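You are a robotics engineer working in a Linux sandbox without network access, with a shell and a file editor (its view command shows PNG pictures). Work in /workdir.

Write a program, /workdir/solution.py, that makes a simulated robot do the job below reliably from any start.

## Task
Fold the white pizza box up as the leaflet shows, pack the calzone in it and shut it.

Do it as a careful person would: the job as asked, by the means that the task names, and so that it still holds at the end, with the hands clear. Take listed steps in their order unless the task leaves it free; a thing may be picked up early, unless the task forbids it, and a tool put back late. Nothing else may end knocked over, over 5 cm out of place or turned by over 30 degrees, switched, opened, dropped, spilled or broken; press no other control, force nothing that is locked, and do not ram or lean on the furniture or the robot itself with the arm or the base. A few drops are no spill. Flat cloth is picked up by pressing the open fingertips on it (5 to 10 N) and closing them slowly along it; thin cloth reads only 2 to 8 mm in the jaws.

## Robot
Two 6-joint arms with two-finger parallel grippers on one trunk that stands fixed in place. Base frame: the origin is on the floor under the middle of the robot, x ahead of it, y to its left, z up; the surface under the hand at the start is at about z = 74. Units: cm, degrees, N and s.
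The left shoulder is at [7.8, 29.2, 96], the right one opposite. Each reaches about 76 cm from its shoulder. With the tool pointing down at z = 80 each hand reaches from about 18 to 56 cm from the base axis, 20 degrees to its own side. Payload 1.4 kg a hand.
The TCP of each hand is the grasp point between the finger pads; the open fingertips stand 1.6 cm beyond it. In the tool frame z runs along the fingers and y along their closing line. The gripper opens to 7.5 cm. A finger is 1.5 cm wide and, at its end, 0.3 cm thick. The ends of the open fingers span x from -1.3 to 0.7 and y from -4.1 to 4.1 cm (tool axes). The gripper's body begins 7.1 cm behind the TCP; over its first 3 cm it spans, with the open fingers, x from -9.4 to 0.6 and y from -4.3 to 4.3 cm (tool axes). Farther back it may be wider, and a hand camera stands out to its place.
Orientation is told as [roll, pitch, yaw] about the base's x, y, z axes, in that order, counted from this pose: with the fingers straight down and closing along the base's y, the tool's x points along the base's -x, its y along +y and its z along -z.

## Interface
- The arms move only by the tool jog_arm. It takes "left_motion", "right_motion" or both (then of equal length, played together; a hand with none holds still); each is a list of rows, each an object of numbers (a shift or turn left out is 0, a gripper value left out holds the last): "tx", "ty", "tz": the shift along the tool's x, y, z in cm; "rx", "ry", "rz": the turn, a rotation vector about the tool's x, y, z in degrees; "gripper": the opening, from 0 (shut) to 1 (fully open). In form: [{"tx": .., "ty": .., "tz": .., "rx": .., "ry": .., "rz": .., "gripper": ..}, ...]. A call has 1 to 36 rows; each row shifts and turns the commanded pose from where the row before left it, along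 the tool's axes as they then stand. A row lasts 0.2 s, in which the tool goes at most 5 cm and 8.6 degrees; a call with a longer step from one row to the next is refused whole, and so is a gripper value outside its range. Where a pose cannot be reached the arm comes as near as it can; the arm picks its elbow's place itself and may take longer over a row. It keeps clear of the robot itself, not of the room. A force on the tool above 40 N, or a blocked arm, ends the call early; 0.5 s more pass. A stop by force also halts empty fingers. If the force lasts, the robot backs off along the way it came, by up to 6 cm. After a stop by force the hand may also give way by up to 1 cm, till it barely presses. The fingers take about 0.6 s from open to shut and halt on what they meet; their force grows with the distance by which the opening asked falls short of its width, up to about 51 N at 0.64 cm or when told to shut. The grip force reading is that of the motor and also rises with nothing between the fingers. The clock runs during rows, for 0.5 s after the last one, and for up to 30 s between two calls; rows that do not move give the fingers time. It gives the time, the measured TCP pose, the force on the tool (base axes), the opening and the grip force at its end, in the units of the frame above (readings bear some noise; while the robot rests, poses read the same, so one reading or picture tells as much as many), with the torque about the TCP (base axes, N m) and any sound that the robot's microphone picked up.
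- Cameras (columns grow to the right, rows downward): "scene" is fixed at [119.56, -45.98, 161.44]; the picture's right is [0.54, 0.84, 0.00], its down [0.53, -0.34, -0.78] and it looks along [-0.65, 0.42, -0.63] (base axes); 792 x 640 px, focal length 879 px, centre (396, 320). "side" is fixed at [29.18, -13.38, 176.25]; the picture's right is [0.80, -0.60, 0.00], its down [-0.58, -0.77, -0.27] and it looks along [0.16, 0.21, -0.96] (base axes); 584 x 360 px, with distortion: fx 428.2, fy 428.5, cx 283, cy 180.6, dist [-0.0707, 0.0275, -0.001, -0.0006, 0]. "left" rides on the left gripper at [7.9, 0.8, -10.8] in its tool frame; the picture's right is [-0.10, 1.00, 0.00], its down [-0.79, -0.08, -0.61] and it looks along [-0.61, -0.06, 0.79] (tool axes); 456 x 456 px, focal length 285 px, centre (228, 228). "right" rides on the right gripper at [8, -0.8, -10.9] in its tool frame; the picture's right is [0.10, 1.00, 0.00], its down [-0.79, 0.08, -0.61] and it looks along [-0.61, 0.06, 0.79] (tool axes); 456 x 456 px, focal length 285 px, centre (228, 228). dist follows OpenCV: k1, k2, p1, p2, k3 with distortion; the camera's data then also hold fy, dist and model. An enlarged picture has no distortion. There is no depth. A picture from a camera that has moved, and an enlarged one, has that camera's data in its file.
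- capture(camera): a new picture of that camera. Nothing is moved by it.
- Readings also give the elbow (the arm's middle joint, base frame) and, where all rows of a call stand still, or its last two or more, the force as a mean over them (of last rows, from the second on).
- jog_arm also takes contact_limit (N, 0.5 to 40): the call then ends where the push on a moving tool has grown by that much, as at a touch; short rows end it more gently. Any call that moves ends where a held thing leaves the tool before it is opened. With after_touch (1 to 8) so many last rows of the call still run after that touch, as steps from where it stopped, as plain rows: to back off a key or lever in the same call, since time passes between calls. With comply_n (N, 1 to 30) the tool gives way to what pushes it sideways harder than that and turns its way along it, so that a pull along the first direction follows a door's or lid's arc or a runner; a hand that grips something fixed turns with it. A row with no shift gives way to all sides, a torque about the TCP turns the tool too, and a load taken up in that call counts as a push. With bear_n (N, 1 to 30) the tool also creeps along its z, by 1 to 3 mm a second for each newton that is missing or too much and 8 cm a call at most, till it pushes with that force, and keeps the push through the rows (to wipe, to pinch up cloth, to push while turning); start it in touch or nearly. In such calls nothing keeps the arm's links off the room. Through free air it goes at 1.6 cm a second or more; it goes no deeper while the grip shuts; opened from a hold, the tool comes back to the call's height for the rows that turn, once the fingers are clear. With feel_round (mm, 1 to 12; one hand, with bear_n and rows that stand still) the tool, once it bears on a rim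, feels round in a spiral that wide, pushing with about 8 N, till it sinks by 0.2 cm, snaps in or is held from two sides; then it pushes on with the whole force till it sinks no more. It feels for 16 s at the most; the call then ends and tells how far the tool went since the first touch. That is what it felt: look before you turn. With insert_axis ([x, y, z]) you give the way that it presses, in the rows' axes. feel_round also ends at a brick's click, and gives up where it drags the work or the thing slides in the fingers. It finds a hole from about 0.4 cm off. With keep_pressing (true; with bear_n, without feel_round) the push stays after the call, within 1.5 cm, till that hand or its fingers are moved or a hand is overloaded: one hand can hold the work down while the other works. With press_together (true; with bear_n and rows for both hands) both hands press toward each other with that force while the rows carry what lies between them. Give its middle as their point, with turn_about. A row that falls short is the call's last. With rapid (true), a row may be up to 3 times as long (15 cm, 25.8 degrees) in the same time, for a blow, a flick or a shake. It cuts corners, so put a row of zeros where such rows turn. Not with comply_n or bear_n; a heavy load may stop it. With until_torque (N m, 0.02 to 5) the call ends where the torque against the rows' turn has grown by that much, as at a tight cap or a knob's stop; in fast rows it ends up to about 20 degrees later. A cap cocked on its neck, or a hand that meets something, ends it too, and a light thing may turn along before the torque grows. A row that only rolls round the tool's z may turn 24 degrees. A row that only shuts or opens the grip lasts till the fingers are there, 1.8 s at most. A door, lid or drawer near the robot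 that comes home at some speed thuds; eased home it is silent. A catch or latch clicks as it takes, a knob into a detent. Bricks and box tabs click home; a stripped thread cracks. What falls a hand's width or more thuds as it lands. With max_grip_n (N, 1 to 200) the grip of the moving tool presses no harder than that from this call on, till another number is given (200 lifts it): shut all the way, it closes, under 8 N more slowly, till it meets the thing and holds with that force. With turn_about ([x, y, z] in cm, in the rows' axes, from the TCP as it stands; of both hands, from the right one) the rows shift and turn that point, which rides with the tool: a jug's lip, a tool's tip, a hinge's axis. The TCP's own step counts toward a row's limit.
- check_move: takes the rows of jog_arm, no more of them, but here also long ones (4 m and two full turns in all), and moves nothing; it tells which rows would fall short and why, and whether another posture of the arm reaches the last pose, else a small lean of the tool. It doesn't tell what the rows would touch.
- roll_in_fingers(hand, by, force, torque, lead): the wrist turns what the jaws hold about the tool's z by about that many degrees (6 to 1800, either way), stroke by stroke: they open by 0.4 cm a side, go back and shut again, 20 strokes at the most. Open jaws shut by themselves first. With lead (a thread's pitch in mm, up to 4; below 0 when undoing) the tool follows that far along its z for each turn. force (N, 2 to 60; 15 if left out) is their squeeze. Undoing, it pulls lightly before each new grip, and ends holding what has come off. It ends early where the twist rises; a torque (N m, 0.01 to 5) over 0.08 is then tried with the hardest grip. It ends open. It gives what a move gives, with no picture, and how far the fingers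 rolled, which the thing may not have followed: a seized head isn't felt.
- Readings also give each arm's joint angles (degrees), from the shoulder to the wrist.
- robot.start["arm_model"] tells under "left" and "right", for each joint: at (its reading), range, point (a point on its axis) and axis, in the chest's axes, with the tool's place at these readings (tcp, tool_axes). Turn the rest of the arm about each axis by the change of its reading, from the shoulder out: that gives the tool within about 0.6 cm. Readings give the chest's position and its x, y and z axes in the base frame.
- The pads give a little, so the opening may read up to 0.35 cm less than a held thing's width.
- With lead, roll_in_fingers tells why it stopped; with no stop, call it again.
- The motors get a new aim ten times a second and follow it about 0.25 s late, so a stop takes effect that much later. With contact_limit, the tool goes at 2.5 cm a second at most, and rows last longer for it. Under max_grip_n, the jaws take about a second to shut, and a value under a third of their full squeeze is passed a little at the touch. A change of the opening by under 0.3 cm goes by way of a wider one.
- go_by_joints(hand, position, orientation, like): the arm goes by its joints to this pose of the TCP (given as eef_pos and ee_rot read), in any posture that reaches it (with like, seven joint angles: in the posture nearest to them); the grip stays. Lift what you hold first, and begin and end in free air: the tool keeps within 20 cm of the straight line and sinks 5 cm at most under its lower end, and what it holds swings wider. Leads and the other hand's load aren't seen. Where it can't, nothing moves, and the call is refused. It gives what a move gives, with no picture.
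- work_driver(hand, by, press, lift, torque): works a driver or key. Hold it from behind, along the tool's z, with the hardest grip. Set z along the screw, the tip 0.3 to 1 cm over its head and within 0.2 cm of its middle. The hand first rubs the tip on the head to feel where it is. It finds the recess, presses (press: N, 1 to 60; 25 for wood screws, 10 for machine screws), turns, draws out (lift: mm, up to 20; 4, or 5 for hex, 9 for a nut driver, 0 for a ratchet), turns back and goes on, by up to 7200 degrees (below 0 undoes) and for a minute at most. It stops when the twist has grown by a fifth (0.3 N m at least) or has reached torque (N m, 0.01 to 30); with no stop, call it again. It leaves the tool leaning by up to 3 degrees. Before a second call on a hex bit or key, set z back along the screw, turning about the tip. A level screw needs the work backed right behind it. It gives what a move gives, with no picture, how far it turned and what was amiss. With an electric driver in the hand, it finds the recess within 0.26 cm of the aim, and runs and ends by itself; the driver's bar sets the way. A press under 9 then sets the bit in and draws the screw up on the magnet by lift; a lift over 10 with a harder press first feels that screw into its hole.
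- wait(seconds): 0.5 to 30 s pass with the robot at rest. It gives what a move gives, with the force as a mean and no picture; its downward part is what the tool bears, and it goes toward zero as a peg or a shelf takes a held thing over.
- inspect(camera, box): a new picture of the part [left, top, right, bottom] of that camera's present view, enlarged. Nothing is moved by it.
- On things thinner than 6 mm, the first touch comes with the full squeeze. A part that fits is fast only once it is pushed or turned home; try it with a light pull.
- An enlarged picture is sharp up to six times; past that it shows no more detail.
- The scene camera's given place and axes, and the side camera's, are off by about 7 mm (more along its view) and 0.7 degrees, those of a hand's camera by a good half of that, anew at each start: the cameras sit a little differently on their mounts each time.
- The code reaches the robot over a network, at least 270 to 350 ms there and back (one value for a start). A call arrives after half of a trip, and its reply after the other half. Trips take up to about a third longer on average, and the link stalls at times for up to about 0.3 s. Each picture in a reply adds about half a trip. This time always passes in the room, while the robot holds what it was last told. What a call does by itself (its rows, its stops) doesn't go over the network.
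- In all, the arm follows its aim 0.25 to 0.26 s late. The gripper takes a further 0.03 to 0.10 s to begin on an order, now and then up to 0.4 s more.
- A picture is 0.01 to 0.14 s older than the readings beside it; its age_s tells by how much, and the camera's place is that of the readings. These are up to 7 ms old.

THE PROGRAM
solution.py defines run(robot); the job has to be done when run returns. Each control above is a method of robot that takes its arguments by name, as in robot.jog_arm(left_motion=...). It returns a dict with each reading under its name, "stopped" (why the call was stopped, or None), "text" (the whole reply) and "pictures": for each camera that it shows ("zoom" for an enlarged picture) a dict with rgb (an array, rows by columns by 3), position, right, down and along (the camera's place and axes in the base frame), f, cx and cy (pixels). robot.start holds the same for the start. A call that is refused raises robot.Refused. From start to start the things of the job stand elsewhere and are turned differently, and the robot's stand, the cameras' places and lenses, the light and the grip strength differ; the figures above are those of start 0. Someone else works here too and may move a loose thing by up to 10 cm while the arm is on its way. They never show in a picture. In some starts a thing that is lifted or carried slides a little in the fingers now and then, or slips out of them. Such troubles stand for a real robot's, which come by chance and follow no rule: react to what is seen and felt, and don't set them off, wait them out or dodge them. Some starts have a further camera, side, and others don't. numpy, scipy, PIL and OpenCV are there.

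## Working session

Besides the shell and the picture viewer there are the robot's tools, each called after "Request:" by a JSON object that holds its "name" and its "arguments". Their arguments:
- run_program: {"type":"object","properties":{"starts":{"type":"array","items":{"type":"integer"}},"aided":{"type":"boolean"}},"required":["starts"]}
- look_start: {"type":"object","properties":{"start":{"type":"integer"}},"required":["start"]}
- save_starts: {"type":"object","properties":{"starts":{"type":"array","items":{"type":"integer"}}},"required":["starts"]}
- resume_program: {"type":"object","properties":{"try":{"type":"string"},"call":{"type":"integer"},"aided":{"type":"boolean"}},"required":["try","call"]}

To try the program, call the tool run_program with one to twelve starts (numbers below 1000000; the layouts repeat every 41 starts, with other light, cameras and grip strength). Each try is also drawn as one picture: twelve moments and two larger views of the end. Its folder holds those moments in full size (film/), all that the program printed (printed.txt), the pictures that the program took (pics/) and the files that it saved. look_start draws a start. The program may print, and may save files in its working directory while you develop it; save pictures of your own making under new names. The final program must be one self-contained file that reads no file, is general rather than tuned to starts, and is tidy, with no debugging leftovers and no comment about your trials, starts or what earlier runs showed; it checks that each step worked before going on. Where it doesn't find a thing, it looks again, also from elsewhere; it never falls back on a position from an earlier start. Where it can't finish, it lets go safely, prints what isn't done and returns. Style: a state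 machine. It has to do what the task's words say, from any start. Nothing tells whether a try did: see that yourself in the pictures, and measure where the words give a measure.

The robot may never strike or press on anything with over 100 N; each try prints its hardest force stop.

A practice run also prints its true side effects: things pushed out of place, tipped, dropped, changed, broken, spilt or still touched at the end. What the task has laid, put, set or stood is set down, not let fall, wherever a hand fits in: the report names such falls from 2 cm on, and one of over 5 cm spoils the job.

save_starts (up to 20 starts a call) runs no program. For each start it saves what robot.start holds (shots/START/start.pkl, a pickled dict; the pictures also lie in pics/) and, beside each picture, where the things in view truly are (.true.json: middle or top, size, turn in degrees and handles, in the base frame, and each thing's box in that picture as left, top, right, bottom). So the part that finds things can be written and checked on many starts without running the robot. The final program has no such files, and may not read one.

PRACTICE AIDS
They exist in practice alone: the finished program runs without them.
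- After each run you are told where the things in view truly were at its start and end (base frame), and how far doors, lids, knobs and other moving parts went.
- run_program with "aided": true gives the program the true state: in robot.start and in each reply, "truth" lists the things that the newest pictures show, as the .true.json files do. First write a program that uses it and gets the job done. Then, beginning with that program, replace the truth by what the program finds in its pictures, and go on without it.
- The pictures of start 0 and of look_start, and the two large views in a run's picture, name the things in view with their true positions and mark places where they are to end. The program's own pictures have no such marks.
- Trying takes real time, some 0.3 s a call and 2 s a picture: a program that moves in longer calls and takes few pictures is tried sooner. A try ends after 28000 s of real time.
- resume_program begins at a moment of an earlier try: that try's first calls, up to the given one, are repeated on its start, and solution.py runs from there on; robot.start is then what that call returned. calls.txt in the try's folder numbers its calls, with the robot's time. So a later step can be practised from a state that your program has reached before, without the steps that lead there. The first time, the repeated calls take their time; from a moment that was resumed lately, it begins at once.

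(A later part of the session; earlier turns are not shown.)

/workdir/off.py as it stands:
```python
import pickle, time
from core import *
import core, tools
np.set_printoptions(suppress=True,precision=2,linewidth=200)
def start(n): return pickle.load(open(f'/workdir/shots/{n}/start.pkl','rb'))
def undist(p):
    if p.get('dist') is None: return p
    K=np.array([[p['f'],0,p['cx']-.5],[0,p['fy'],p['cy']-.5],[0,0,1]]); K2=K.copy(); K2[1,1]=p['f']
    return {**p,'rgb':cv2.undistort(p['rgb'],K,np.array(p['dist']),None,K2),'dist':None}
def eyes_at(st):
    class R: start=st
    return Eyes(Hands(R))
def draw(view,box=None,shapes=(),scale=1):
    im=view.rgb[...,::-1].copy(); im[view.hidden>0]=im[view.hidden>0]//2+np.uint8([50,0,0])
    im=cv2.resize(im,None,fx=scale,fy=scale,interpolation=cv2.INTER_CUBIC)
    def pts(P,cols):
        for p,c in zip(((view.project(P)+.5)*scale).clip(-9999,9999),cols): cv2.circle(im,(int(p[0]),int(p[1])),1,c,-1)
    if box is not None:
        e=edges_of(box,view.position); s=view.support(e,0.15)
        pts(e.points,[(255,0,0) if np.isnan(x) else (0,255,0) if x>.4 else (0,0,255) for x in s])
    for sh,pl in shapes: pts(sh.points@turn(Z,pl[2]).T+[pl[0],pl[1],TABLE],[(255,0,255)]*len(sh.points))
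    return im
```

```bash
cd /workdir; cat src/k_job.py; cat dev.py mock.py
```

```text
# ---------------------------------------------------------------- the job

FRONT = carried_by('front wall')
EARS = [f'{side} {end} ear' for end in ENDS for side in SIDES]
WINGS = [f'{side} lid wing' for side in SIDES]
LATCHED = {'front wall': 90, 'wall top': 80, 'inner wall': 100, 'left side': 89, 'right side': 89,
           'left front ear': 90, 'right front ear': 90}
SHUT = {'back wall': 88, 'lid': 93, 'lid flap': 86, **dict.fromkeys(WINGS, 90)}
CREASED = 18
SOFT_GRIP = 5
# What each state is to bring about, and how often it may be entered.
STATES = {
    'survey': ('finding the blank, the leaflet and the board', 3),
    'calibrate': ('measuring the arms against the blank', 3),
    'crease_front': ('creasing the inner wall', 9),
    'raise_sides': ('raising the side walls', 20),
    'fold_ears': ('folding the ears in', 16),
    'raise_front': ('raising the front wall', 8),
    'roll_front': ('rolling the inner wall in and latching it', 9),
    'fold_flap': ('folding the flap of the lid', 10),
    'fold_wings': ('folding the wings of the lid', 22),
    'raise_lid': ('raising the back wall and the lid', 7),
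    'pack': ('packing the calzone', 9),
    'shut_lid': ('shutting the lid', 7),
    'finish': ('clearing the hands', 3),
    'recover': ('getting clear and finding the box again', 25)}


class Job(Worker):
    """The state machine. Each state takes one step, looks at the outcome and names the state that follows."""

    def __init__(self, robot):
        super().__init__(robot)
        self.views, self.strokes, self.interrupted = [], Counter(), 'survey'

    def run(self, state='survey'):
        visits = Counter()
        while state:
            visits[state] += 1
            if visits[state] > STATES[state][1]:
                return self.give_up(self.interrupted if state == 'recover' else state)
            try:
                following = getattr(self, state)()
            except (Trouble, self.hands.robot.Refused) as trouble:
                print(f'Trouble while {STATES[state][0]}: {trouble}')
                self.interrupted = self.interrupted if state == 'recover' else state
                self.whim += 0.7
                following = 'recover'
            if 'recover' not in (state, following):
                self.whim = 0.0
            state = following
        print('The box is folded, the calzone is in it and the lid is shut.')

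    def give_up(self, state):
        with suppress(Trouble, self.hands.robot.Refused):
            self.let_go()
        left = list(STATES)[list(STATES).index(state):-2] or [state]
        print('Not done: ' + '; '.join(STATES[name][0] for name in left) + '.')

    def recover(self):
        self.let_go()
        if self.edge:
            self.look(self.box)
        return self.interrupted

    def survey(self):
        """Find the blank and what stands round it, from more lookouts if the first are not enough."""
        views = []
        for k, posture in enumerate(LOOKOUTS):
            views += self.lookout(posture)
            if k in (0, 3):
                views += [self.eyes.take(camera) for camera in self.eyes.fixed]
            self.box = self.eyes.find_blank(views) if k else None
            if self.box and self.find_things(views):
                self.views = views
                return 'calibrate'
        raise Trouble('they are not all to be seen')

    def find_things(self, views):
        views = [view.without(map(self.box.outline, NAMES)) for view in views]
        self.leaflet, self.board = find_leaflet(views), find_board(views)
        return self.leaflet is not None and self.board is not None

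    def calibrate(self):
        """Each hand looks at the blank from many sides, which tells how its arm and its camera err."""
        views, targets = self.views, self.box.at(np.array([0, -9, 9, 0, 0]), np.array([0, 0, 0, -12, 18]))
        points = edges_of(self.box, self.box.middle + Z * 99).points
        for hand in HANDS:
            plans = [plan for plan in self.outlooks(hand, targets, (24, 32), 300) if self.in_sight(plan, points).sum() > 70]
            for plan in tour(plans, self.hands.joints(hand), 8):
                with suppress(Trouble):
                    self.approach(plan)
                    views.append(self.eyes.take(hand, self.screens))
                    self.box = self.eyes.align(views, views[-1:], self.box)
                    for each in HANDS:
                        self.hands.settle(each)
        views = [view for view in views if self.eyes.shows(view, self.box)]
        if min(sum(view.camera == hand for view in views) for hand in HANDS) < 4 or not self.find_things(views):
            return 'survey'
        self.box = self.eyes.align(views, [], self.box)
        self.edge = find_edge([view.without(map(self.box.outline, NAMES), self.things) for view in views], self.box, self.leaflet[2] + 90)
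        self.views = []
        return 'crease_front' if self.edge else 'survey'

    def crease_front(self):
        """The inner wall's edge is bent up now, while a hand still has room to pinch it."""
        if sum(self.box.angles[name] for name in FRONT) > CREASED:
            return 'raise_sides'
        self.break_crease('inner wall')
        return 'crease_front'

    def wanting(self, names, angle, ease):
        """Those of these creases that are not folded far enough; each stroke on one lowers the demand."""
        return [name for name in names if self.box.angles[name] < angle - ease * min(self.strokes[name], 3)]

    def raise_sides(self):
        for name in self.wanting(['left side', 'right side'], 84, 4)[:1]:
            if self.box.angles[name] < CREASED:
                self.break_crease(name)
            else:
                self.sweep(partial(side_sweep, name=name, top=152 + 6 * min(self.strokes[name], 2)), name, 25, 85)
                self.strokes[name] += 1
            return 'raise_sides'
        return 'fold_ears'

    def fold_ears(self):
        names, hands = self.wanting(EARS, 88, 3), self.hands
        if not names:
            return 'raise_front'
        name = min(names, key=lambda name: self.choose(ear_sweep(self.box, name))[0])
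        hand, path, _ = self.begin(partial(ear_sweep, name=name))
        self.come_down(hand, path)
        hands.move(hand, path[2:4], 1.0)
        hands.track({hand: path[4:-2]}, 4)
        hands.wait(15)
        hands.move(hand, path[-2:], 1.5)
        hands.settle(hand)
        self.strokes[name] += 1
        self.look(self.box.folded({name: 92}), [name])
        return 'fold_ears'

    def raise_front(self):
        hands = self.hands
        if self.box.angles['front wall'] > 35:
            return 'roll_front'
        hand, path, _ = self.begin(partial(front_stroke, ways=raise_ways),
                                   lambda box: front_stroke(box.folded({'front wall': 52}), roll_ways))
        self.come_down(hand, path)
        hands.move(hand, path[2:5], 1.0)
        hands.track({hand: path[5:]})
        hands.wait(10)
        end = path[-1]._replace(force=NO_FORCE)
        hands.move(hand, [end._replace(tip=end.tip + Z * up - self.box.v * out) for up, out in ((1.5, 1), (3, 4), (3, 8))], 1.5)
        hands.settle(hand)
        self.look(self.box.folded({'front wall': 52, 'wall top': 32, 'inner wall': 28}), ['front wall', 'inner wall'])
        return 'raise_front'

    def roll_front(self):
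        """Roll the inner wall in, squeeze the double wall flat, and stroke its inside down until the tabs click home."""
        hands, box = self.hands, self.box
        if box.angles['front wall'] > 82 and bend_of(box) > 165:
            return 'fold_flap'
        hand, path, _ = self.begin(partial(front_stroke, ways=roll_ways))
        box, clicks = self.box, hands.clicks
        self.come_down(hand, path)
        hands.move(hand, path[2:4], 1.0)
        hands.track({hand: path[4:]}, 7, free=box.v, max_grip_n=20)
        wall = Pose(box.at(0, -8.7, path[-1].tip[2] - TABLE), path[-1].axes, 0, NO_FORCE)
        for rise in (0.5, 1.8, 1.8):
            grip = wall._replace(tip=wall.tip + Z * rise)
            hands.move(hand, [shut_jaws(grip, 1.9)] * 2 * (rise > 1) + [grip] * 6, 1.5, max_grip_n=50)
            for out, down in ((6, 4), (10, 8), (10, 12), (14, 16), (14, 22)):
                if hands.clicks < clicks + 2:
                    hands.move(hand, [grip._replace(force=-Z * down - box.v * out)] * 5, max_grip_n=7)
            if hands.clicks >= clicks + 2:
                break
        hands.move(hand, [shut_jaws(wall, 3)] * 4 + [wall._replace(gap=3, tip=wall.tip + Z * HOVER)], max_grip_n=FULL_GRIP)
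        hands.settle(hand)
        sprung = {'front wall': 53, 'wall top': 46, 'inner wall': 55}
        self.look(self.box.folded(LATCHED if hands.clicks > clicks else sprung), ['front wall', 'inner wall'])
        return 'roll_front'

    def fold_flap(self):
        """The flap is folded only part of the way, as its spring is what holds the lid shut."""
        if self.box.angles['lid flap'] < CREASED:
            self.break_crease('lid flap')
        elif self.wanting(['lid flap'], 52, 4):
            self.sweep(partial(lid_sweep, name='lid flap', top=110 + 10 * min(self.strokes['lid flap'], 2)), 'lid flap', 3, 62)
            self.strokes['lid flap'] += 1
        else:
            return 'fold_wings'
        return 'fold_flap'

    def fold_wings(self):
        names = self.wanting(WINGS, 86, 2)
        if not names:
            return 'raise_lid'
        name = max(names, key=self.box.angles.get)
        if self.box.angles[name] < CREASED:
            self.break_crease(name)
        else:
            self.sweep(partial(lid_sweep, name=name, top=150 + 6 * min(self.strokes[name], 2)), name, 10 + 10 * min(self.strokes[name], 2), 89)
            self.strokes[name] += 1
        return 'fold_wings'

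    def raise_lid(self):
        hands = self.hands
        if slope_of(self.box) > 8:
            return 'pack'
        hand, path, _ = self.begin(hoist)
        hands.move(hand, path[1:2], 2)
        hands.move(hand, path[2:3] * 5, max_grip_n=12)
        hands.move(hand, [pose._replace(force=Z * 2) for pose in path[3:-2]], 1.5)
        hands.wait(8)
        hands.move(hand, path[-4:-6:-1], 1.5)
        loose = shut_jaws(path[-5], 2.5)
        hands.move(hand, [loose] * 4 + [loose._replace(tip=loose.tip + Z * 8)], max_grip_n=FULL_GRIP)
        hands.settle(hand)
        self.look(self.box.folded({'back wall': 14}), ['back wall'])
        return 'raise_lid'

    def see_calzone(self, views, near, span):
        """Where the calzone lies, on the board, on the table or in the box; None if these views do not show it."""
        place = find_calzone(views, near, span)
        if place is None:
            return None
        foot = np.r_[place[:2], TABLE]
        in_box = np.abs((foot - self.box.middle) @ self.box.axes).max() < 8
        return Lie(foot + Z * (CARD if in_box else BOARD * (block_gap(foot, board_blocks(self.board)[:1]) < 0)), place[2])

    def locate_calzone(self):
        """Find the calzone with the fixed cameras or from the lookouts, then from close above."""
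        views = [self.eyes.take(camera) for camera in (*self.eyes.fixed, *HANDS)]
        calzone = self.see_calzone(views, (self.board + self.box.middle) / 2, 32)
        if calzone is None:
            for hand in HANDS:
                self.travel(hand, mirrored(LOOKOUTS[2], hand), JAWS)
            views = [self.eyes.take(camera) for camera in (*self.eyes.fixed, *HANDS)]
            calzone = self.see_calzone(views, (self.board + self.box.middle) / 2, 32)
        if calzone is None:
            raise Trouble('the calzone is not to be seen')
        board = find_board(views, self.board, 14)
        self.board = self.board if board is None else board
        return self.see_calzone(views, calzone.foot, 2) or calzone

    def pack_plans(self, calzone, box):
        """The cost of packing the calzone in a box, and the best plans to pick it up and to put it down."""
        best = (np.inf, None, None)
        for arm in self.arms.values():
            for pick in feasible(arm, pick_ways(calzone), leaflet_blocks(self.leaflet), box.blocks(), most=6):
                for put in feasible(arm, put_ways(box, pick.path[2], calzone), leaflet_blocks(self.leaflet), box.blocks(), most=1):
                    best = min(best, (pick.cost / 3 + put.cost, pick, put), key=lambda plans: plans[0])
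        return best

    def pack(self):
        hands = self.hands
        calzone = self.locate_calzone()
        if np.abs((calzone.foot - self.box.middle) @ self.box.axes).max() < 4.5:
            self.contents = [Block(calzone.foot + Z * 1.5, turn(Z, calzone.yaw), np.array([6.2, 2.8, 1.5]))]
            return 'shut_lid'
        self.arrange(lambda box, _: self.pack_plans(calzone, box)[0])
        _, pick, put = self.pack_plans(calzone, self.box)
        if pick is None:
            raise Trouble('no arm reaches both the calzone and the box')
        hand = pick.hand
        self.make_way(pick)
        self.make_way(put)
        self.approach(pick)
        seen = self.see_calzone([self.eyes.take(hand)], calzone.foot, 3)
        if seen is None or np.linalg.norm(seen.foot - calzone.foot) > 2.5 or abs(wrap(seen.yaw - calzone.yaw, 180)) > 20:
            return 'pack'
        calzone = Lie(seen.foot, calzone.yaw + wrap(seen.yaw - calzone.yaw, 180))
        path = nearest_path(pick_ways(calzone), pick.path[1], 0)
        self.come_down(hand, path)
        hands.track({hand: path[2:3]}, 4)
        hands.move(hand, [shut_jaws(hands.goal[hand])] * 9, max_grip_n=SOFT_GRIP)
        hands.move(hand, [shut_jaws(path[3])], 1.5, max_grip_n=SOFT_GRIP)
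        if hands.opening(hand) > 2:
            self.travel(hand, put.q[0], 0, SOFT_GRIP)
        if hands.opening(hand) > 2:
            path = nearest_path(put_ways(self.box, path[2], calzone), put.path[1], 0)
            hands.move(hand, [shut_jaws(pose) for pose in path[1:3]], 1.5, max_grip_n=SOFT_GRIP)
            hands.move(hand, path[3:4] * 4 + path[4:], 2)
        hands.settle(hand)
        return 'pack'

    def shut_lid(self):
        """One hand brings the lid over from behind while the other tucks its flap in behind the front wall."""
        hands = self.hands
        if slope_of(self.box) > 175:
            return 'finish'
        hand, path, tuck = self.begin(shut)
        tuck, other = tuck[4:], OTHER[hand]
        self.come_down(hand, path)
        hands.move(hand, path[2:4], 1.0)
        hands.track({hand: path[4:-len(tuck)]}, 3)
        for k, (pushing, tucking) in enumerate(zip(path[-len(tuck):], tuck)):
            if k < 8:
                hands.track({hand: [pushing], other: [tucking]}, 3)
            else:
                hands.play({hand: [pushing] * 2, other: [tucking] * 2}, 1.5)
        self.pin = None
        for each in HANDS:
            hands.settle(each)
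        hands.wait(10)
        self.contents = []
        self.look(self.box.folded(SHUT), ['lid'])
        return 'shut_lid'

    def finish(self):
        for hand in HANDS:
            self.travel(hand, mirrored(PARKING[1], hand), 0)
        self.look(self.box, ['lid'])
        return None if slope_of(self.box) > 175 else 'shut_lid'


def tour(plans, start, count):
    """Some of the plans, with postures as unlike as can be, in an order that keeps the ways between them short."""
    postures, chosen = np.array([start] + [plan.q[0] for plan in plans]), [0]
    apart = np.linalg.norm((postures[:, None] - postures) * [1.5, 1.5, 1.5, 1, 1, 0.5], axis=-1)
    for _ in range(min(count, len(plans))):
        chosen.append(apart[chosen].min(0).argmax())
    order = [chosen.pop(0)]
    while chosen:
        order.append(chosen.pop(apart[order[-1], chosen].argmin()))
    return [plans[k - 1] for k in order[1:]]


def run(robot):
    Job(robot).run()
import os
os.environ['OMP_NUM_THREADS']=os.environ['OPENBLAS_NUM_THREADS']='1'
import builtins, pickle, time, traceback, glob
from core import *
import core
cv2.setNumThreads(1)
np.set_printoptions(suppress=True,precision=2,linewidth=200)
def print(*a):
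    with open('log.txt','a') as f: builtins.print(*a,file=f)
core.print=print
def short(k): return ''.join(w[0] for w in k.split())
def vec(v,n=1): return '('+' '.join(f'{x:.{n}f}' for x in v)+')'
class Spy:
    def __init__(s,robot): s.r=robot; s.start=robot.start; s.Refused=robot.Refused; s.truth={}; s.n=0; s.pics=0; s.take(robot.start)
    def take(s,r):
        for t in r.get('truth') or []: s.truth[t['name'].replace('white pizza box ','').replace('white pizza ','')]=t
    def __getattr__(s,k):
        if k.startswith('__'): raise AttributeError(k)
        def f(**a):
            r=getattr(s.r,k)(**a); s.n+=1; s.take(r); s.pics+=len(r.get('pictures') or {})
            extra=[l[:200] for l in r['text'].split('\n') if l and not l.startswith(('time','left_','right_','chest','stops so far')) and 'joints allow' not in l]
            if extra and k in('jog_arm','wait'): print('  !!',s.n,extra)
            return r
        return f
class Stop(Exception): pass
class Dev(Job):
    FIX=False; STOP=None; LIMIT=3400
    def __init__(s,robot,start=None):
        s.spy=Spy(robot)
        if start: s.spy.start=start
        else: pickle.dump({k:({c:{**p,'rgb':np.zeros(p['rgb'].shape[:2]+(0,),np.uint8)} for c,p in v.items()} if k=='pictures' else v) for k,v in robot.start.items()},open('start.pkl','wb'))
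        super().__init__(s.spy); s.gauge=np.zeros(3); s.taken=[]; s.t0=time.process_time(); s.shown={}
        view_of=s.eyes.view_of
        def noted(camera,picture,blocks):
            v=view_of(camera,picture,blocks); s.taken.append(dict(camera=camera,pic=s.spy.pics,reply={k:x for k,x in s.hands.reply.items() if k.endswith(('angles','width'))},blocks=blocks)); return v
        s.eyes.view_of=noted
        for name in STATES: setattr(s,name,s.wrapped(name,getattr(s,name)))
    KEEP=('box','leaflet','board','edge','strokes','contents','gauge','interrupted')
    def wrapped(s,name,f):
        def g():
            if name!='recover' and s.edge is not None:
                s.dump('state',dict(call=s.spy.n,state=name,errors=s.eyes.errors,aim=s.hands.aim,goal=s.hands.goal,**{k:getattr(s,k) for k in s.KEEP}))
            if name==s.STOP or s.hands.reply['time']>s.LIMIT: raise Stop
            if (name,s.spy.n)!=getattr(s,'last',None): print(f"#{s.spy.n} t{s.hands.reply['time']:.0f} cpu{time.process_time()-s.t0:.0f} {name.upper()}")
            r=f()
            if name in('survey','calibrate') and s.box is not None:
                t=s.true(); print('  ',r,'box',vec(numbers_of(s.box)[:3]),'leaf',s.leaflet,'board',s.board,'edge',s.edge and (round(bearing(s.edge[0])),round(s.edge[1],1)))
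                s.dump('views',dict(kind=name,taken=s.taken,true=t and numbers_of(t))); s.taken=[]
                if t and name=='calibrate':
                    s.gauge=numbers_of(s.box)[:3]-numbers_of(t)[:3]; print('   gauge',s.gauge)
                if name=='calibrate':
                    for c,e in s.eyes.errors.items(): print('   ',c,vec(e))
            return r
        return g
    def dump(s,file,x):
        with open(file+'.pkl','ab') as f: pickle.dump(x,f)
    def true(s):
        t=s.spy.truth
        if 'box' not in t: return None
        b=t['box']; yaw=b['yaw']
        if 'front wall' in t and 'back wall' in t and abs(b['tilt'])<3:
            y=bearing(np.array(t['back wall']['pivot'])-t['front wall']['pivot'])-90
            if abs(wrap(y-yaw))<1: yaw=y
        return Box(b['centre'],yaw,{k:v['now'] for k,v in t.items() if 'now' in v})
    def report(s,kind,expected,loose,extra=''):
        t=s.true(); n=len(s.taken)
        s.dump('views',dict(kind=kind,call=s.spy.n,taken=s.taken,expected=numbers_of(expected),loose=loose,got=numbers_of(s.box),true=t and numbers_of(t),gauge=s.gauge,errors=s.eyes.errors)); s.taken=[]
        A=(t or s.box).angles; line=f'   {kind} {n}v'; bad=False
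        if t:
            d=numbers_of(s.box)-numbers_of(t); d[:3]-=s.gauge; d[2]=wrap(d[2]); e=dict(zip(NAMES[1:],d[3:])); e['inner wall']+=e.pop('wall top')
            bad=np.abs(d[:2]).max()>1 or abs(d[2])>3 or max(map(abs,e.values()))>10
            line+=f' err{vec(d[:3])}'*bool(np.abs(d[:2]).max()>.25 or abs(d[2])>.8)+''.join(f' E{short(k)}{v:+.0f}' for k,v in e.items() if abs(v)>3.5)+' BAD'*bool(bad)+f" tilt{s.spy.truth['box']['tilt']}"*(s.spy.truth['box']['tilt']>1)
        if kind=='look':
            line+=f' box{vec(numbers_of(s.box)[:3])} '+' '.join(f'{short(k)}={v:.0f}' for k,v in A.items() if abs(v-s.shown.get(k,0))>2.5 or k in loose); s.shown={k:v if abs(v-s.shown.get(k,0))>2.5 or k in loose else s.shown.get(k,0) for k,v in A.items()}
        print(line+extra)
        if bad and s.FIX: s.box=box_from(numbers_of(t)+np.r_[s.gauge,np.zeros(14)])
    def look(s,expected,loose=()):
        try: super().look(expected,loose)
        finally: s.report('look',expected,loose)
    def aim(s,plan,ways):
        was=s.box; path=None
        try: path=super().aim(plan,ways); return path
        finally: s.report('aim',was,(),f' {plan.hand[0]} c{plan.cost:.1f} z{vec(plan.path[1].axes[:,2]@was.axes)}'+(f' d{vec(path[1].tip-plan.path[1].tip)}' if path else ''))
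    def better_place(s,rate):
        t=time.process_time(); r=super().better_place(rate)
        if r: print(f"   {['slide','carry'][len(r[1])==1]} to {vec(numbers_of(r[0])[:3])} {time.process_time()-t:.0f}s")
        return r
    def see_calzone(s,views,near,span):
        c=super().see_calzone(views,near,span); t=s.spy.truth.get('calzone')
        s.dump('views',dict(kind='calzone',call=s.spy.n,taken=s.taken,near=near,span=span,true=t,errors=s.eyes.errors)); s.taken=[]
        print('   calzone',c and vec(np.r_[c.foot,c.yaw]),t and (t['centre'],t['yaw'])); return c
    def go(s,state='survey'):
        try: s.run(state)
        except Stop: print('STOPPED')
        except Exception: print(traceback.format_exc())
        print(f"END t{s.hands.reply['time']:.0f} cpu{time.process_time()-s.t0:.0f} calls {s.spy.n} pics {s.spy.pics}")
def records(file):
    with open(file,'rb') as f:
        while True:
            try: yield pickle.load(f)
            except EOFError: return
def resumed(robot,folder,call,cls=Dev):
    folder=glob.glob(f'/workdir/runs/{folder}*')[0]; st=pickle.load(open(folder+'/start.pkl','rb')); pickle.dump(st,open('start.pkl','wb'))
    r=[r for r in records(folder+'/state.pkl') if r['call']==call][0]
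    s=cls(robot,st); s.spy.n=call; s.hands.note(robot.start if 'left_joint angles' in robot.start else s.spy.wait(seconds=.5))
    for k in s.KEEP: setattr(s,k,r[k])
    s.eyes.errors=r['errors']; s.eyes.relax([]); s.hands.aim=r['aim']; s.hands.goal=r['goal']
    return s,r['state']
"""Planning-only run of the whole job on the saved layouts."""
from off import *
import sys, builtins
LAY=pickle.load(open('layouts.pkl','rb'))
class Fake:
    class Refused(Exception): pass
    def __init__(s,n):
        s.start=start(n); s.r={k:v for k,v in s.start.items() if k.endswith(('angles','width'))}; s.arms={h:Arm(s.start,h) for h in HANDS}; s.t=0; s.calls=0; s.hold=False
    def wait(s,seconds): s.t+=seconds; return {**s.r,'text':'','stopped':None}
    def jog_arm(s,**k):
        text=''
        for h,a in s.arms.items():
            rows=k.get(h+'_motion')
            if not rows: continue
            tip,R=a.pose(a.angles(s.r[h+'_joint angles'])); p=tcp(tip,R)
            for r in rows:
                assert np.linalg.norm([r['tx'],r['ty'],r['tz']])<=5 and np.linalg.norm([r['rx'],r['ry'],r['rz']])<=8.6
                p=p+R@[r['tx'],r['ty'],r['tz']]; R=R@from_vector([r['rx'],r['ry'],r['rz']])
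            q,room=a.solve(p+TIP*R[:,2],R); full=np.zeros(7); full[JOINTS]=MIDDLE+a.signs*(q-MIDDLE)
            s.r[h+'_joint angles']=full; s.r[h+'_grip_width']=max(rows[-1]['gripper']*JAWS,5*(k.get('max_grip_n')==5)); n=len(rows)
            if k.get('max_grip_n')==7: text='heard: click, click'
        s.t+=n*.2+.9; s.calls+=1
        return {**s.r,'text':text,'stopped':None}
class Mock(Job):
    def __init__(s,n):
        super().__init__(Fake(n)); lf,bd,ed,bx,cz=LAY[n]; s.log=[]
        s.leaflet=lf; s.board=np.r_[cz[:2],cz[2]]; s.edge=ed; s.box=Box(bx,bx[2]); s.cz=Lie(np.r_[cz[:2],TABLE+BOARD],cz[2]); s.t0=time.process_time()
        s.eyes.take=lambda *a:None
        for h in HANDS: s.travel(h,mirrored(LOOKOUTS[0],h),0)
    def look(s,expected,loose=()):
        s.unpin(); s.box=expected
        if loose: s.log.append(''.join(w[0] for w in loose[0].split())+f':{s.cost:.0f}')
    def choose(s,k):
        r=super().choose(k); s.cost=r[0]; return r
    def aim(s,plan,ways): return nearest_path(ways(s.box),plan.path[1],0)
    def better_place(s,rate):
        t=time.process_time(); r=super().better_place(rate); t=time.process_time()-t
        if r: d=numbers_of(r[0])[:3]; s.log.append(f"[{'SC'[len(r[1])==1]} {d[0]:.0f},{d[1]:.0f},{d[2]:.0f} {t:.0f}s]")
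        elif t>2: s.log.append(f'[stay {t:.0f}s]')
        return r
    def locate_calzone(s): return s.cz
    def see_calzone(s,*a):
        c=s.cz; s.cz=Lie(s.box.at(0,0,CARD),0); return c
    def recover(s):
        s.fails=getattr(s,'fails',0)+1
        if s.fails>2: raise KeyboardInterrupt
        return super().recover()
if __name__=='__main__':
  for n in map(int,sys.argv[1:]):
    m=Mock(n); core.print=lambda x:m.log.append('<'+x.replace('Trouble while ','')+'>')
    try: m.run('crease_front')
    except KeyboardInterrupt: pass
    print(n,f'cpu {time.process_time()-m.t0:.0f} sim {m.hands.robot.t:.0f} calls {m.hands.robot.calls}',' '.join(m.log).replace('The box is folded, the calzone is in it and the lid is shut.','DONE'),flush=True)
```

```bash
cd /workdir; cat src/h_see.py src/i_eyes.py
```

```text
# ---------------------------------------------------------------- pictures

NAMES = list(PANELS)
PARENTS = np.array([NAMES.index(panel.parent or 'base') for panel in PANELS.values()])
OUTS = np.array([panel.out for panel in PANELS.values()])
CARRIES = np.array([[other in carried_by(name) for name in NAMES[1:]] for other in NAMES])
CORNERS = np.array(list(itertools.product((-1, 1), repeat=3)))
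RING = level(np.arange(0, 360, 45))
# Points on a thing's outline and the directions that lead out of it there, in its own frame.
Shape = namedtuple('Shape', 'points outs')
# Edges of the box as a camera has them: panel, place, direction along and across, and how much each counts.
Edges = namedtuple('Edges', 'panels points along across weights')


def dot(a, b):
    return (a * b).sum(-1)


def rim_of(corners, spacing):
    """Points round a flat outline."""
    corners = np.asarray(corners, float)
    points, outs = [], []
    normal = unit(np.cross(corners, np.roll(corners, -1, 0)).sum(0))
    for a, b in zip(corners, np.roll(corners, -1, 0)):
        count = int(np.linalg.norm(b - a) / spacing)
        points += [a + (b - a) * (k + 0.5) / count for k in range(count)]
        outs += [unit(np.cross(b - a, normal))] * count
    return Shape(np.array(points), np.array(outs))


def fences():
    """For each panel, lines (a, b, c) with a u + b v + c < 0 all over it."""
    lines = np.tile([0, 0, -1.0], (len(PANELS), 8, 1))
    for fence, panel in zip(lines, PANELS.values()):
        hull = cv2.convexHull(np.float32(panel.outline[:, :2]))[:, 0]
        outs = unit(np.roll(hull, -1, 0) - hull)[:, ::-1] * [1, -1]
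        fence[:len(hull)] = np.c_[outs, -dot(outs, hull)]
    return lines


FENCES = fences()


def within(points):
    """Whether points[panel, k] of the flat blank lie on that panel."""
    return (points[..., :2] @ inverse(FENCES[..., :2]) + FENCES[:, None, :, 2]).max(-1) < 0


def blank_edges():
    """Points along the cut edges and the creases: their panels, places and ways out, and which lie on a crease."""
    parts = []
    for k, panel in enumerate(PANELS.values()):
        points, outs = rim_of(panel.outline, 0.7)
        beyond = within(np.tile(points + outs * 0.3, (len(PANELS), 1, 1)))
        kept = ~beyond[PARENTS == k].any(0)
        parts.append((np.full(kept.sum(), k), points[kept], outs[kept], beyond[PARENTS[k]][kept]))
    return [np.concatenate(part) for part in zip(*parts)]


EDGE_PANELS, EDGE_POINTS, EDGE_OUTS, ON_CREASE = blank_edges()


def frames_of(box):
    return [np.array(part) for part in zip(*map(box.frame, NAMES))]


def edges_of(box, eye, names=NAMES):
    """The edges of some panels at which the picture from this place should turn from white to something darker."""
    axes, shifts = frames_of(box)
    chosen = np.isin(EDGE_PANELS, [NAMES.index(name) for name in names])
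    k, crease = EDGE_PANELS[chosen], ON_CREASE[chosen]
    points, out, normal = shifts[k] + apply(axes[k], EDGE_POINTS[chosen]), apply(axes[k], EDGE_OUTS[chosen]), axes[k, :, 2]
    sight, along = unit(eye - points), np.cross(normal, out)
    across = np.cross(along, sight)
    weights = np.linalg.norm(across, axis=-1)
    across = unit(across) * np.sign(dot(across, out))[:, None]
    face = normal * np.sign(dot(normal, sight))[:, None]
    points = points + np.where(crease[:, None], across, face) * CARD / 2
    local_eye, local = ((place - shifts[:, None]) @ axes for place in (eye, points + across * 0.25))
    share = local_eye[..., 2] / (local_eye[..., 2] - local[..., 2] + 1e-9)
    hit = within(local_eye + (local - local_eye) * share[..., None]) & (share > 0)
    ahead = (1 - share) * np.linalg.norm(eye - points, axis=-1) > 0.5
    hit[k, np.arange(len(k))] = False
    hidden, on_card = (hit & ahead).any(0), (hit & ~ahead).any(0)
    ridge = dot(apply(axes[PARENTS[k]], OUTS[k]), across) > 0.15
    strip = ~crease & (dot(out, sight) > 0.25)
    near = ~hidden & np.where(crease, ridge & ~on_card, strip | ~on_card) & (strip | (dot(face, sight) > 0.15))
    far = ~hidden & strip & on_card & (dot(out, sight) > 0.6)
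    return Edges(*(np.concatenate([a[near], b[far]]) for a, b in (
        (k, k), (points, points - face * CARD), (along, along), (across, -across), (weights, weights))))


class View:
    """A picture, and where its camera stood."""

    def __init__(self, camera, picture, read=None):
        self.camera, self.read, self.rgb = camera, read, picture['rgb']
        self.f, self.centre = picture['f'], np.array([picture['cx'], picture['cy']]) - 0.5
        self.given = np.array(picture['position'], float), np.array([picture[k] for k in ('right', 'down', 'along')]).T
        self.position, self.axes = self.given
        self.hidden = np.zeros(self.rgb.shape[:2], np.uint8)
        self.slack, self.matches, self.pivot, self.twists = np.zeros(6), None, None, None

    def project(self, points):
        local = (points - self.position) @ self.axes
        return local[..., :2] / np.maximum(local[..., 2:], 0.01) * self.f + self.centre

    def hide(self, points):
        """Leave out the part of the picture that these points span."""
        points = points[(points - self.position) @ self.axes[:, 2] > 1.5]
        if len(points) > 2:
            cv2.fillConvexPoly(self.hidden, cv2.convexHull(np.int32(self.project(points).clip(-9999, 9999))), 1)

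    def hide_balls(self, middles, radii):
        sights = unit(middles - self.position)
        rings = RING @ inverse(tool(sights, self.axes[:, 1]))
        self.hide((middles[:, None] + rings * radii[:, None, None] * 1.1).reshape(-1, 3))

    def hide_blocks(self, blocks):
        for block in blocks:
            corners = block.middle + (CORNERS * (block.half + 0.5)) @ block.axes.T
            self.hide(np.linspace(corners[:, None], corners, 12).reshape(-1, 3))

    def without(self, outlines, blocks=()):
        """The same view, with more of it left out."""
        view = copy(self)
        view.hidden = self.hidden.copy()
        view.hide_blocks(blocks)
        for outline in outlines:
            view.hide(outline)
        return view

    def channel(self, weights=None, blur=0.7):
        """The blue in the picture, or a mix of its colours' logarithms; nan where it is hidden."""
        rgb = np.float32(self.rgb)
        image = cv2.GaussianBlur(rgb[..., 2] if weights is None else np.log(rgb + 6) @ np.float32(weights), (0, 0), blur)
        image[self.hidden > 0] = np.nan
        return image

    @cached_property
    def blue(self):
        return self.channel()

    @staticmethod
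    def sample(image, pixels):
        flat = np.float32(pixels).reshape(-1, 2).clip(-9, 9999)
        maps = np.resize(flat, (len(flat) // 1024 + 1, 1024, 2))
        values = cv2.remap(image, maps, None, cv2.INTER_LINEAR, borderMode=cv2.BORDER_CONSTANT, borderValue=np.nan)
        return values.ravel()[:len(flat)].reshape(pixels.shape[:-1])

    def drops(self, edges, reach):
        """By what share the picture darkens across edges, pixel by pixel up to reach cm off them, and how far off."""
        pixel = np.linalg.norm(edges.points - self.position, axis=-1) / self.f
        here = self.project(edges.points)
        way = self.project(edges.points + edges.across * pixel[:, None]) - here
        stretch = np.linalg.norm(way, axis=-1) + 1e-9
        count = int(np.clip(reach / np.median(np.r_[pixel / stretch, 1]), 1, 60)) + 1
        steps = np.arange(-count - 1.5, count + 2)
        blue = self.sample(self.blue, here[:, None] + (way / stretch[:, None])[:, None] * steps[:, None])
        drops = (blue[:, :-3] - blue[:, 3:]) / (np.maximum(blue[:, :-3], blue[:, 1:-2]) + 8)
        return drops, (pixel / stretch)[:, None] * (steps[:-3] + 1.5), blue[:, :-3] - blue[:, 3:]

    def support(self, edges, reach):
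        """For each edge point, from 0 to 1, how clearly the picture has it; nan where it can't be seen."""
        drops, offsets, _ = self.drops(edges, reach)
        clear = np.clip((np.nan_to_num(drops) - 0.08) / 0.17, 0, 1) * np.exp(-0.5 * (offsets / (reach + np.abs(offsets).max(1, keepdims=True) * 0.2)) ** 2)
        return np.where(np.isnan(drops[:, drops.shape[1] // 2]), np.nan, clear.max(1, initial=0))

    def match(self, box, reach, names=NAMES):
        """Find the box's edges near where they should be, each as a plane through the camera."""
        edges = edges_of(box, self.position, names)
        drops, offsets, steps = self.drops(edges, reach)
        seen = ~np.isnan(drops[:, drops.shape[1] // 2])
        drops, steps = np.nan_to_num(drops), np.nan_to_num(steps)
        peaks = (steps[:, 1:-1] >= steps[:, :-2]) & (steps[:, 1:-1] >= steps[:, 2:])
        merit = np.minimum(drops[:, 1:-1], 0.35) * peaks * np.exp(-0.5 * (offsets[:, 1:-1] / reach) ** 2)
        rows, best = np.arange(len(drops)), merit.argmax(1) + 1
        before, at, after = (steps[rows, best + k] for k in (-1, 0, 1))
        offset = offsets[rows, best] + (offsets[:, 1] - offsets[:, 0]) * np.clip(
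            0.5 * (before - after) / np.minimum(before - 2 * at + after, -1e-6), -0.5, 0.5)
        found = seen & (merit.max(1) > 0.07) & (drops[rows, best] > 0.14) & (before > 0) & (after > 0)
        planes = unit(np.cross(edges.along, edges.points + edges.across * offset[:, None] - self.position))
        axes, shifts = frames_of(box)
        flat = apply(inverse(axes[edges.panels]), edges.points - shifts[edges.panels])
        self.matches = edges.panels[found], flat[found], planes[found] @ self.axes, edges.weights[found]


WHITE, DARK, ORANGE = (-1, 0, 1), (-0.8, 0, 0), (0.8, 0, -0.6)


def hunt(views, images, shape, middle, spans, finest=0.5):
    """The place (x, y, yaw) near middle at which the images are highest inside a shape and lowest round it."""
    radius = np.linalg.norm(shape.points[:, :2], axis=1).max()
    step = np.array([3.6, 3.6, min(np.degrees(3.6 / radius) * 1.5, 15)])
    counts = np.ceil(np.divide(spans, step)).astype(int)
    places = middle + np.stack(np.meshgrid(*(np.arange(-n, n + 1) for n in counts)), -1).reshape(-1, 3) * step
    around = np.array(list(itertools.product(*((-1, 0, 1) if span else (0,) for span in spans))))
    while True:
        apart = max(step[0] * 0.8, 0.6)
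        scores = np.concatenate([contrast(views, images, shape, places[k:k + 1000], apart)
                                 for k in range(0, len(places), 1000)])
        order = np.argsort(-scores)
        if step[0] <= finest:
            return places[order[0]], scores[order[0]]
        step /= 2
        places = np.unique((places[order[:int(20 * step[0]) + 2], None] + around * step).reshape(-1, 3).round(3), axis=0)


def contrast(views, images, shape, places, apart):
    """From 0 to 1, how well a shape at each of these places stands out in the images that show it."""
    pairs = shape.points + shape.outs * np.array([-apart, apart])[:, None, None]
    points = np.float32(pairs @ inverse(turn(Z, places[:, 2]))[:, None] + (places * [1, 1, 0] + Z * TABLE)[:, None, None])
    total, count = 0, 0
    for view, image in zip(views, images):
        inner, outer = np.moveaxis(view.sample(image, view.project(points)), 1, 0)
        total = total + np.nan_to_num(np.clip((inner - outer) / 0.35, -1, 1))
        count = count + np.isfinite(inner - outer)
    return (total / (count + 0.3)).mean(-1)


def shape_of(box, names=NAMES):
    """The edges of some panels as they show from far above."""
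    box = Box((0, 0), 0, box.angles)
    edges = edges_of(box, Z * 500, names)
    return Shape(edges.points[::4] - Z * TABLE, edges.across[::4])


BOARD_SHAPE = rim_of([(10, -6, 1), (10, 6, 1), (-10, 6, 1), (-10, -6, 1)], 2)
LEAFLET_SHAPE = rim_of([(-21, -9.65, 0), (21, -9.65, 0), (21, 3.85, 26.5), (-21, 3.85, 26.5)], 3)
EDGE_SHAPE = Shape(Y * np.arange(-45, 46, 2.5)[:, None], np.tile(-X, (37, 1)))
CALZONE_SHAPE = rim_of(level(np.arange(0, 360, 20)) * [6.2, 2.75, 0] + Z * 2.4, 0.9)


# ---------------------------------------------------------------- fitting the box and the cameras to the pictures

# How far off things may be: a camera's mount (degrees and cm), an arm's joints and their sag, and a single picture.
FIXED_DOUBT = np.repeat([0.7, 0.9], 3)
HAND_DOUBT = np.r_[np.repeat([0.4, 0.4], 3), 1.5, 3, 3, 3, 2, 2, 0.01, 0.3, 0.4, 0.8, 1.0, 0.8]
HAND_SLACK, FIXED_SLACK = np.repeat([0.3, 0.1], 3), np.repeat([0.1, 0.07], 3)
# What of a hand covers its own camera's picture, and which of an arm's balls make up one solid part.
PALM_ROW = 0.7
FINGER_CORNERS = np.array([(0.9, -0.25, 0.3), (0.9, 0.6, 0.3), (0.9, 2.5, -7.0), (0.9, 2.5, -9), (-0.9, -0.25, 0.3),
                           (-7, -0.25, -7.5)])
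ARM_PARTS = [np.r_[:5], np.r_[5:10], np.r_[10:15], np.r_[14:16, 19:22], np.r_[16:19], np.r_[21:27], np.r_[27:32]]
# A fit of the box: the panels that the pictures leave in doubt, and the share of its edges that they show.
Fit = namedtuple('Fit', 'box unsure share')


def spins(axes, points):
    """Twists for a turn of one degree about each of these lines."""
    return np.radians(np.concatenate([axes, np.cross(points, axes)], -1))


def freedoms(axes, point):
    """Twists for turns about three axes through a point, and for shifts along them."""
    return np.r_[spins(axes.T, point), np.c_[np.zeros((3, 3)), axes.T]]


def numbers_of(box):
    return np.r_[box.middle[:2], box.yaw, [box.angles[name] for name in NAMES[1:]]]


def box_from(numbers):
    return Box(numbers[:2], numbers[2], dict(zip(NAMES[1:], numbers[3:].tolist())))


class Eyes:
    """The cameras, and what has been learnt about their errors and those of the arms that carry them."""

    def __init__(self, hands):
        self.hands, self.arms, start = hands, hands.arms, hands.robot.start
        self.fixed = {name: View(name, picture) for name, picture in start['pictures'].items() if name not in HANDS}
        self.errors = {**{name: np.zeros(6) for name in self.fixed}, **{hand: np.zeros(18) for hand in HANDS}}
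        self.mounts = {}
        for hand, arm in self.arms.items():
            position, axes = View(hand, start['pictures'][hand]).given
            tip, tool_axes = arm.pose(arm.angles(start[f'{hand}_joint angles']))
            self.mounts[hand] = (position - tip) @ tool_axes, tool_axes.T @ axes

    def mounted(self, hand, tip, axes):
        """The place and the axes of a hand's camera."""
        (offset, mount), errors = self.mounts[hand], self.errors[hand]
        return tip + apply(axes, offset + errors[3:6]), axes @ from_vector(errors[:3]) @ mount

    def place(self, view):
        errors = self.errors[view.camera]
        if view.camera in HANDS:
            arm = self.arms[view.camera]
            points, lines, tip, axes = arm.chain(view.read + arm.error(view.read))
            position, turned = self.mounted(view.camera, tip, axes)
            joints = spins(lines, points)
            view.twists = np.r_[freedoms(axes, position), joints, joints * arm.load(view.read)[:, None]]
            view.pivot = points[4]
        else:
            position, turned = view.given[0] + errors[3:], from_vector(errors[:3]) @ view.given[1]
            view.twists = freedoms(np.eye(3), position)
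            view.pivot = position + turned[:, 2] * (TABLE - position[2]) / turned[2, 2]
        spin = from_vector(view.slack[:3])
        view.position, view.axes = view.pivot + spin @ (position - view.pivot) + view.slack[3:], spin @ turned

    def take(self, camera, blocks=(), points=None):
        """A new picture; of a fixed camera, the part round these points."""
        robot, hands = self.hands.robot, self.hands
        if camera in HANDS:
            picture = hands.note(robot.capture(camera=camera))['pictures'][camera]
        else:
            whole = self.fixed[camera]
            size = np.array(whole.rgb.shape[1::-1])
            pixels = np.array([(0, 0), size]) if points is None else whole.project(points).clip(0, size)
            half = size * np.clip((np.ptp(pixels, axis=0) / size).max() / 2 + 0.02, 0.1, 0.5)
            middle = np.clip((pixels.min(0) + pixels.max(0)) / 2, half, size - half)
            part = np.r_[middle - half, middle + half].round().astype(int).tolist()
            picture = hands.note(robot.inspect(camera=camera, box=part))['pictures']['zoom']
        return self.view_of(camera, picture, blocks)

    def view_of(self, camera, picture, blocks):
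        """A picture that has just been taken, without the parts that the robot and these blocks cover."""
        view = View(camera, picture, self.hands.read(camera) if camera in HANDS else None)
        self.place(view)
        for hand, arm in self.arms.items():
            q, gap = self.hands.joints(hand), self.hands.opening(hand)
            if hand == camera:
                tip, axes = arm.pose(q)
                view.hidden[int(len(view.hidden) * PALM_ROW):] = 1
                for side in (1, -1):
                    view.hide(tip + ((FINGER_CORNERS + Y * gap / 2) * [1, side, 1]) @ axes.T)
            else:
                balls = arm.balls(q, gap)
                for part in ARM_PARTS:
                    view.hide_balls(balls[part], RADII[part])
        view.hide_blocks([BEAM, MAST, *blocks])
        return view

    def solve(self, views, box, expected, doubt, scale, learn=False):
        """The box that best fits the views' matches and what is expected, and how far off it may still be."""
        cameras = list(self.errors) if learn else []
        doubts = [doubt] + [HAND_DOUBT if name in HANDS else FIXED_DOUBT for name in cameras]
        doubts += [HAND_SLACK if view.camera in HANDS else FIXED_SLACK for view in views]
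        ends = np.cumsum([len(part) for part in doubts])
        columns = [slice(end - len(part), end) for end, part in zip(ends, doubts)]
        doubts = np.concatenate(doubts)
        for width_now in scale * np.array([4, 2, 1, 1]):
            now = np.concatenate([numbers_of(box) - numbers_of(expected)] + [self.errors[name] for name in cameras]
                                 + [view.slack for view in views])
            normal, pull = np.diag(doubts ** -2.0), -now / doubts ** 2
            axes, shifts = frames_of(box)
            creases = [box.crease(name) for name in NAMES[1:]]
            twists = np.r_[freedoms(np.eye(3), box.middle)[[3, 4, 2]],
                           [spins(np.cross(out, fold), hinge) for hinge, out, fold in creases]]
            for view, own in zip(views, columns[1 + len(cameras):]):
                panels, flat, planes, weights = view.matches
                points, planes = shifts[panels] + apply(axes[panels], flat), planes @ view.axes.T
                misses, lines = dot(planes, points - view.position), np.c_[np.cross(points, planes), planes]
                slopes = np.zeros((len(misses), len(doubts)))
                slopes[:, columns[0]] = lines @ twists.T * np.c_[np.ones((len(misses), 3)), CARRIES[panels]]
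                slopes[:, own] = -lines @ freedoms(np.eye(3), view.pivot).T
                if learn:
                    slopes[:, columns[1 + cameras.index(view.camera)]] = -lines @ view.twists.T
                noise = 0.1 + 1.2 * np.linalg.norm(points - view.position, axis=-1) / view.f
                weights = weights / noise ** 2 / (1 + (misses / width_now) ** 2) ** 2
                normal += slopes.T @ (slopes * weights[:, None])
                pull -= slopes.T @ (weights * misses)
            now = now + np.linalg.solve(normal, pull)
            box = box_from(numbers_of(expected) + now[columns[0]])
            for name, part in zip(cameras, columns[1:]):
                self.errors[name] = now[part]
            for hand, arm in self.arms.items():
                arm.offsets, arm.sag = self.errors[hand][6:12], self.errors[hand][12:]
            for view, own in zip(views, columns[1 + len(cameras):]):
                view.slack = now[own]
                self.place(view)
        return box, np.sqrt(np.diag(np.linalg.inv(normal)))[columns[0]]

    def agreement(self, views, box, names=NAMES):
        """For each panel, how many edge points should show, and how many do."""
        due, shown = np.zeros((2, len(NAMES)))
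        for view in views:
            edges = edges_of(box, view.position, names)
            support = view.support(edges, 0.15)
            weights = edges.weights * np.isfinite(support)
            due += np.bincount(edges.panels, weights, len(NAMES))
            shown += np.bincount(edges.panels, weights * np.nan_to_num(support), len(NAMES))
        return due, shown

    def refine(self, views, box, expected, doubt, reaches, names=NAMES, learn=False):
        for reach in reaches:
            for view in views:
                view.match(box, reach, names)
            box, left = self.solve(views, box, expected, doubt, reach / 2, learn)
        return box, left

    @staticmethod
    def scan(views, box, name, names, expected, spread):
        """The box with one crease at the angle at which the pictures best show these panels."""
        angles, scores = np.arange(-4, 137, 3.5), []
        for angle in angles:
            trial, score = box.folded({name: angle}), -np.log1p(((angle - expected) / spread) ** 2) * 2
            for view in views:
                edges = edges_of(trial, view.position, names)
                score += np.nansum(edges.weights * (view.support(edges, 0.2) - 0.4))
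            scores.append(score)
        return box.folded({name: angles[np.argmax(scores)]})

    def locate(self, views, expected, loose=(), start=None, shift=0.6):
        """Fit the box, which may have shifted a little, and whose loose creases may be far from what is expected."""
        firm = [name for name in NAMES if not any(name in carried_by(other) for other in loose)]
        doubt = np.r_[shift, shift, 3 * shift, [0.7] * (len(NAMES) - 1)]
        self.relax(views)
        box, _ = self.refine(views, start or expected, start or expected, doubt, (2 * shift, shift, 0.3), firm)
        placed, todo, scanned = Box(box.middle, box.yaw, expected.angles), list(loose), set()
        doubt[3:] = [1.0 if abs(expected.angles[name]) < 3 else 2.5 for name in NAMES[1:]]
        for _ in range(2):
            for name in todo:
                names = [other for other in carried_by(name) if not any(
                    other in carried_by(later) for later in todo if later in carried_by(name)[1:])]
                box = self.scan(views, box, name, names, expected.angles[name], 20)
                doubt[NAMES.index(name) + 2] = 25
            scanned.update(todo)
            box, left = self.refine(views, box, placed, doubt, (0.4, 0.25))
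            due, shown = self.agreement(views, box)
            share = shown.sum() / (due.sum() + 5)
            todo = [name for name, d, s in zip(NAMES, due, shown) if d > 12 and s < 0.3 * d
                    and name not in (*scanned, 'base', 'wall top')]
            if not todo or share < 0.4:
                break
        unsure = [name for k, name in enumerate(NAMES) if name in scanned
                  and (left[k + 2] > 2 or shown[k] < max(6, 0.45 * due[k]))]
        if share < 0.5 or shown.sum() < 20 or left[:2].max() > 0.25:
            unsure = ['base']
        return Fit(box, unsure, share)

    def search(self, views, expected, loose):
        """Fit the box, which may be a good way from where it is expected."""
        fits = []
        for view in views:
            edges = edges_of(expected, view.position)
            shape = Shape((edges.points - expected.middle)[::3] @ expected.axes, edges.across[::3] @ expected.axes)
            place, score = hunt([view], [view.channel(WHITE, 1.5)], shape, numbers_of(expected)[:3], (14, 14, 35), 1)
            if score > 0.03:
                fits.append(self.locate(views, expected, loose, Box(place, place[2], expected.angles)))
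        best = max(fits, key=lambda fit: fit.share, default=Fit(expected, ['base'], 0))
        return self.locate(views, expected, loose, best.box)

    def align(self, views, new, box):
        """Learn the errors of the cameras and the arms from pictures of the flat blank, some of which are new."""
        doubt = np.r_[5, 5, 10, [0.4] * (len(NAMES) - 1)]
        for view in new:
            place, _ = hunt([view], [view.channel(WHITE, 1.5)], shape_of(box), numbers_of(box)[:3], (4, 4, 8))
            view.match(Box(place, place[2]), 1.0)
        flat = Box(box.middle, box.yaw)
        for reach in (1.2, 0.7, 0.4, 0.2):
            box, _ = self.solve(views, box, flat, doubt, reach / 2, True)
            for view in views if reach < 0.3 else new:
                view.match(box, reach)
        return self.solve(views, box, flat, doubt, 0.1, True)[0]

    def shows(self, view, box):
        due, shown = self.agreement([view], box)
        return shown.sum() > 0.6 * due.sum() + 10

    def find_blank(self, views):
        """Find the flat blank anywhere, either way round, and learn first errors of the cameras from it."""
        place, _ = hunt(views, [view.channel(WHITE, 1.5) for view in views], shape_of(Box((0, 0), 0)),
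                        np.array([42, 10, 0]), (30, 36, 180), 1.8)
        box = Box(place, place[2])
        for box in (box, Box(box.at(0, 16), box.yaw + 180)):
            self.errors = {name: errors * 0 for name, errors in self.errors.items()}
            self.relax(views)
            box = self.align(views, views, box)
            due, shown = self.agreement(views, box)
            if shown.sum() > 0.65 * due.sum() + 40:
                return box
        return None

    def relax(self, views):
        """Put the views' cameras where the errors that have been learnt say."""
        for hand, arm in self.arms.items():
            arm.offsets, arm.sag = self.errors[hand][6:12], self.errors[hand][12:]
        for view in views:
            view.slack = np.zeros(6)
            self.place(view)


def find_leaflet(views):
    place, score = hunt(views, [view.channel(WHITE, 1.5) for view in views], LEAFLET_SHAPE, np.array([55, 20, -90]), (36, 60, 90))
    return place if score > 0.15 else None


def find_board(views, near=(58, -5), span=30):
    place, score = hunt(views, [view.channel(DARK, 1.5) for view in views], BOARD_SHAPE, np.r_[near[:2], 0], (span, span, 90))
    return place if score > 0.2 else None


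def find_calzone(views, near, span):
    place, score = hunt(views, [view.channel(ORANGE, 1.0) for view in views], CALZONE_SHAPE, np.r_[near[:2], 0], (span, span, 90), 0.2)
    return place if score > 0.3 else None


def find_edge(views, box, facing):
    """The table's near edge, which runs roughly across this bearing: the way in from it, and its distance from the base."""
    ring = shape_of(box)
    ring = box.middle + (ring.points + ring.outs * 2.5) @ box.axes.T
    whites = [view.channel(WHITE, 1.5) for view in views]
    samples = [view.sample(white, view.project(ring)) for view, white in zip(views, whites)]
    kept = [(view, -1.5 * np.abs(white - np.nanpercentile(wood, 35)))
            for view, white, wood in zip(views, whites, samples) if np.isfinite(wood).sum() > 10]
    place, score = hunt(*zip(*kept), EDGE_SHAPE, np.r_[(box.middle - level(facing) * 20)[:2], facing], (10, 10, 24))
    return (level(place[2]), level(place[2])[:2] @ place[:2]) if score > 0.1 else None
```

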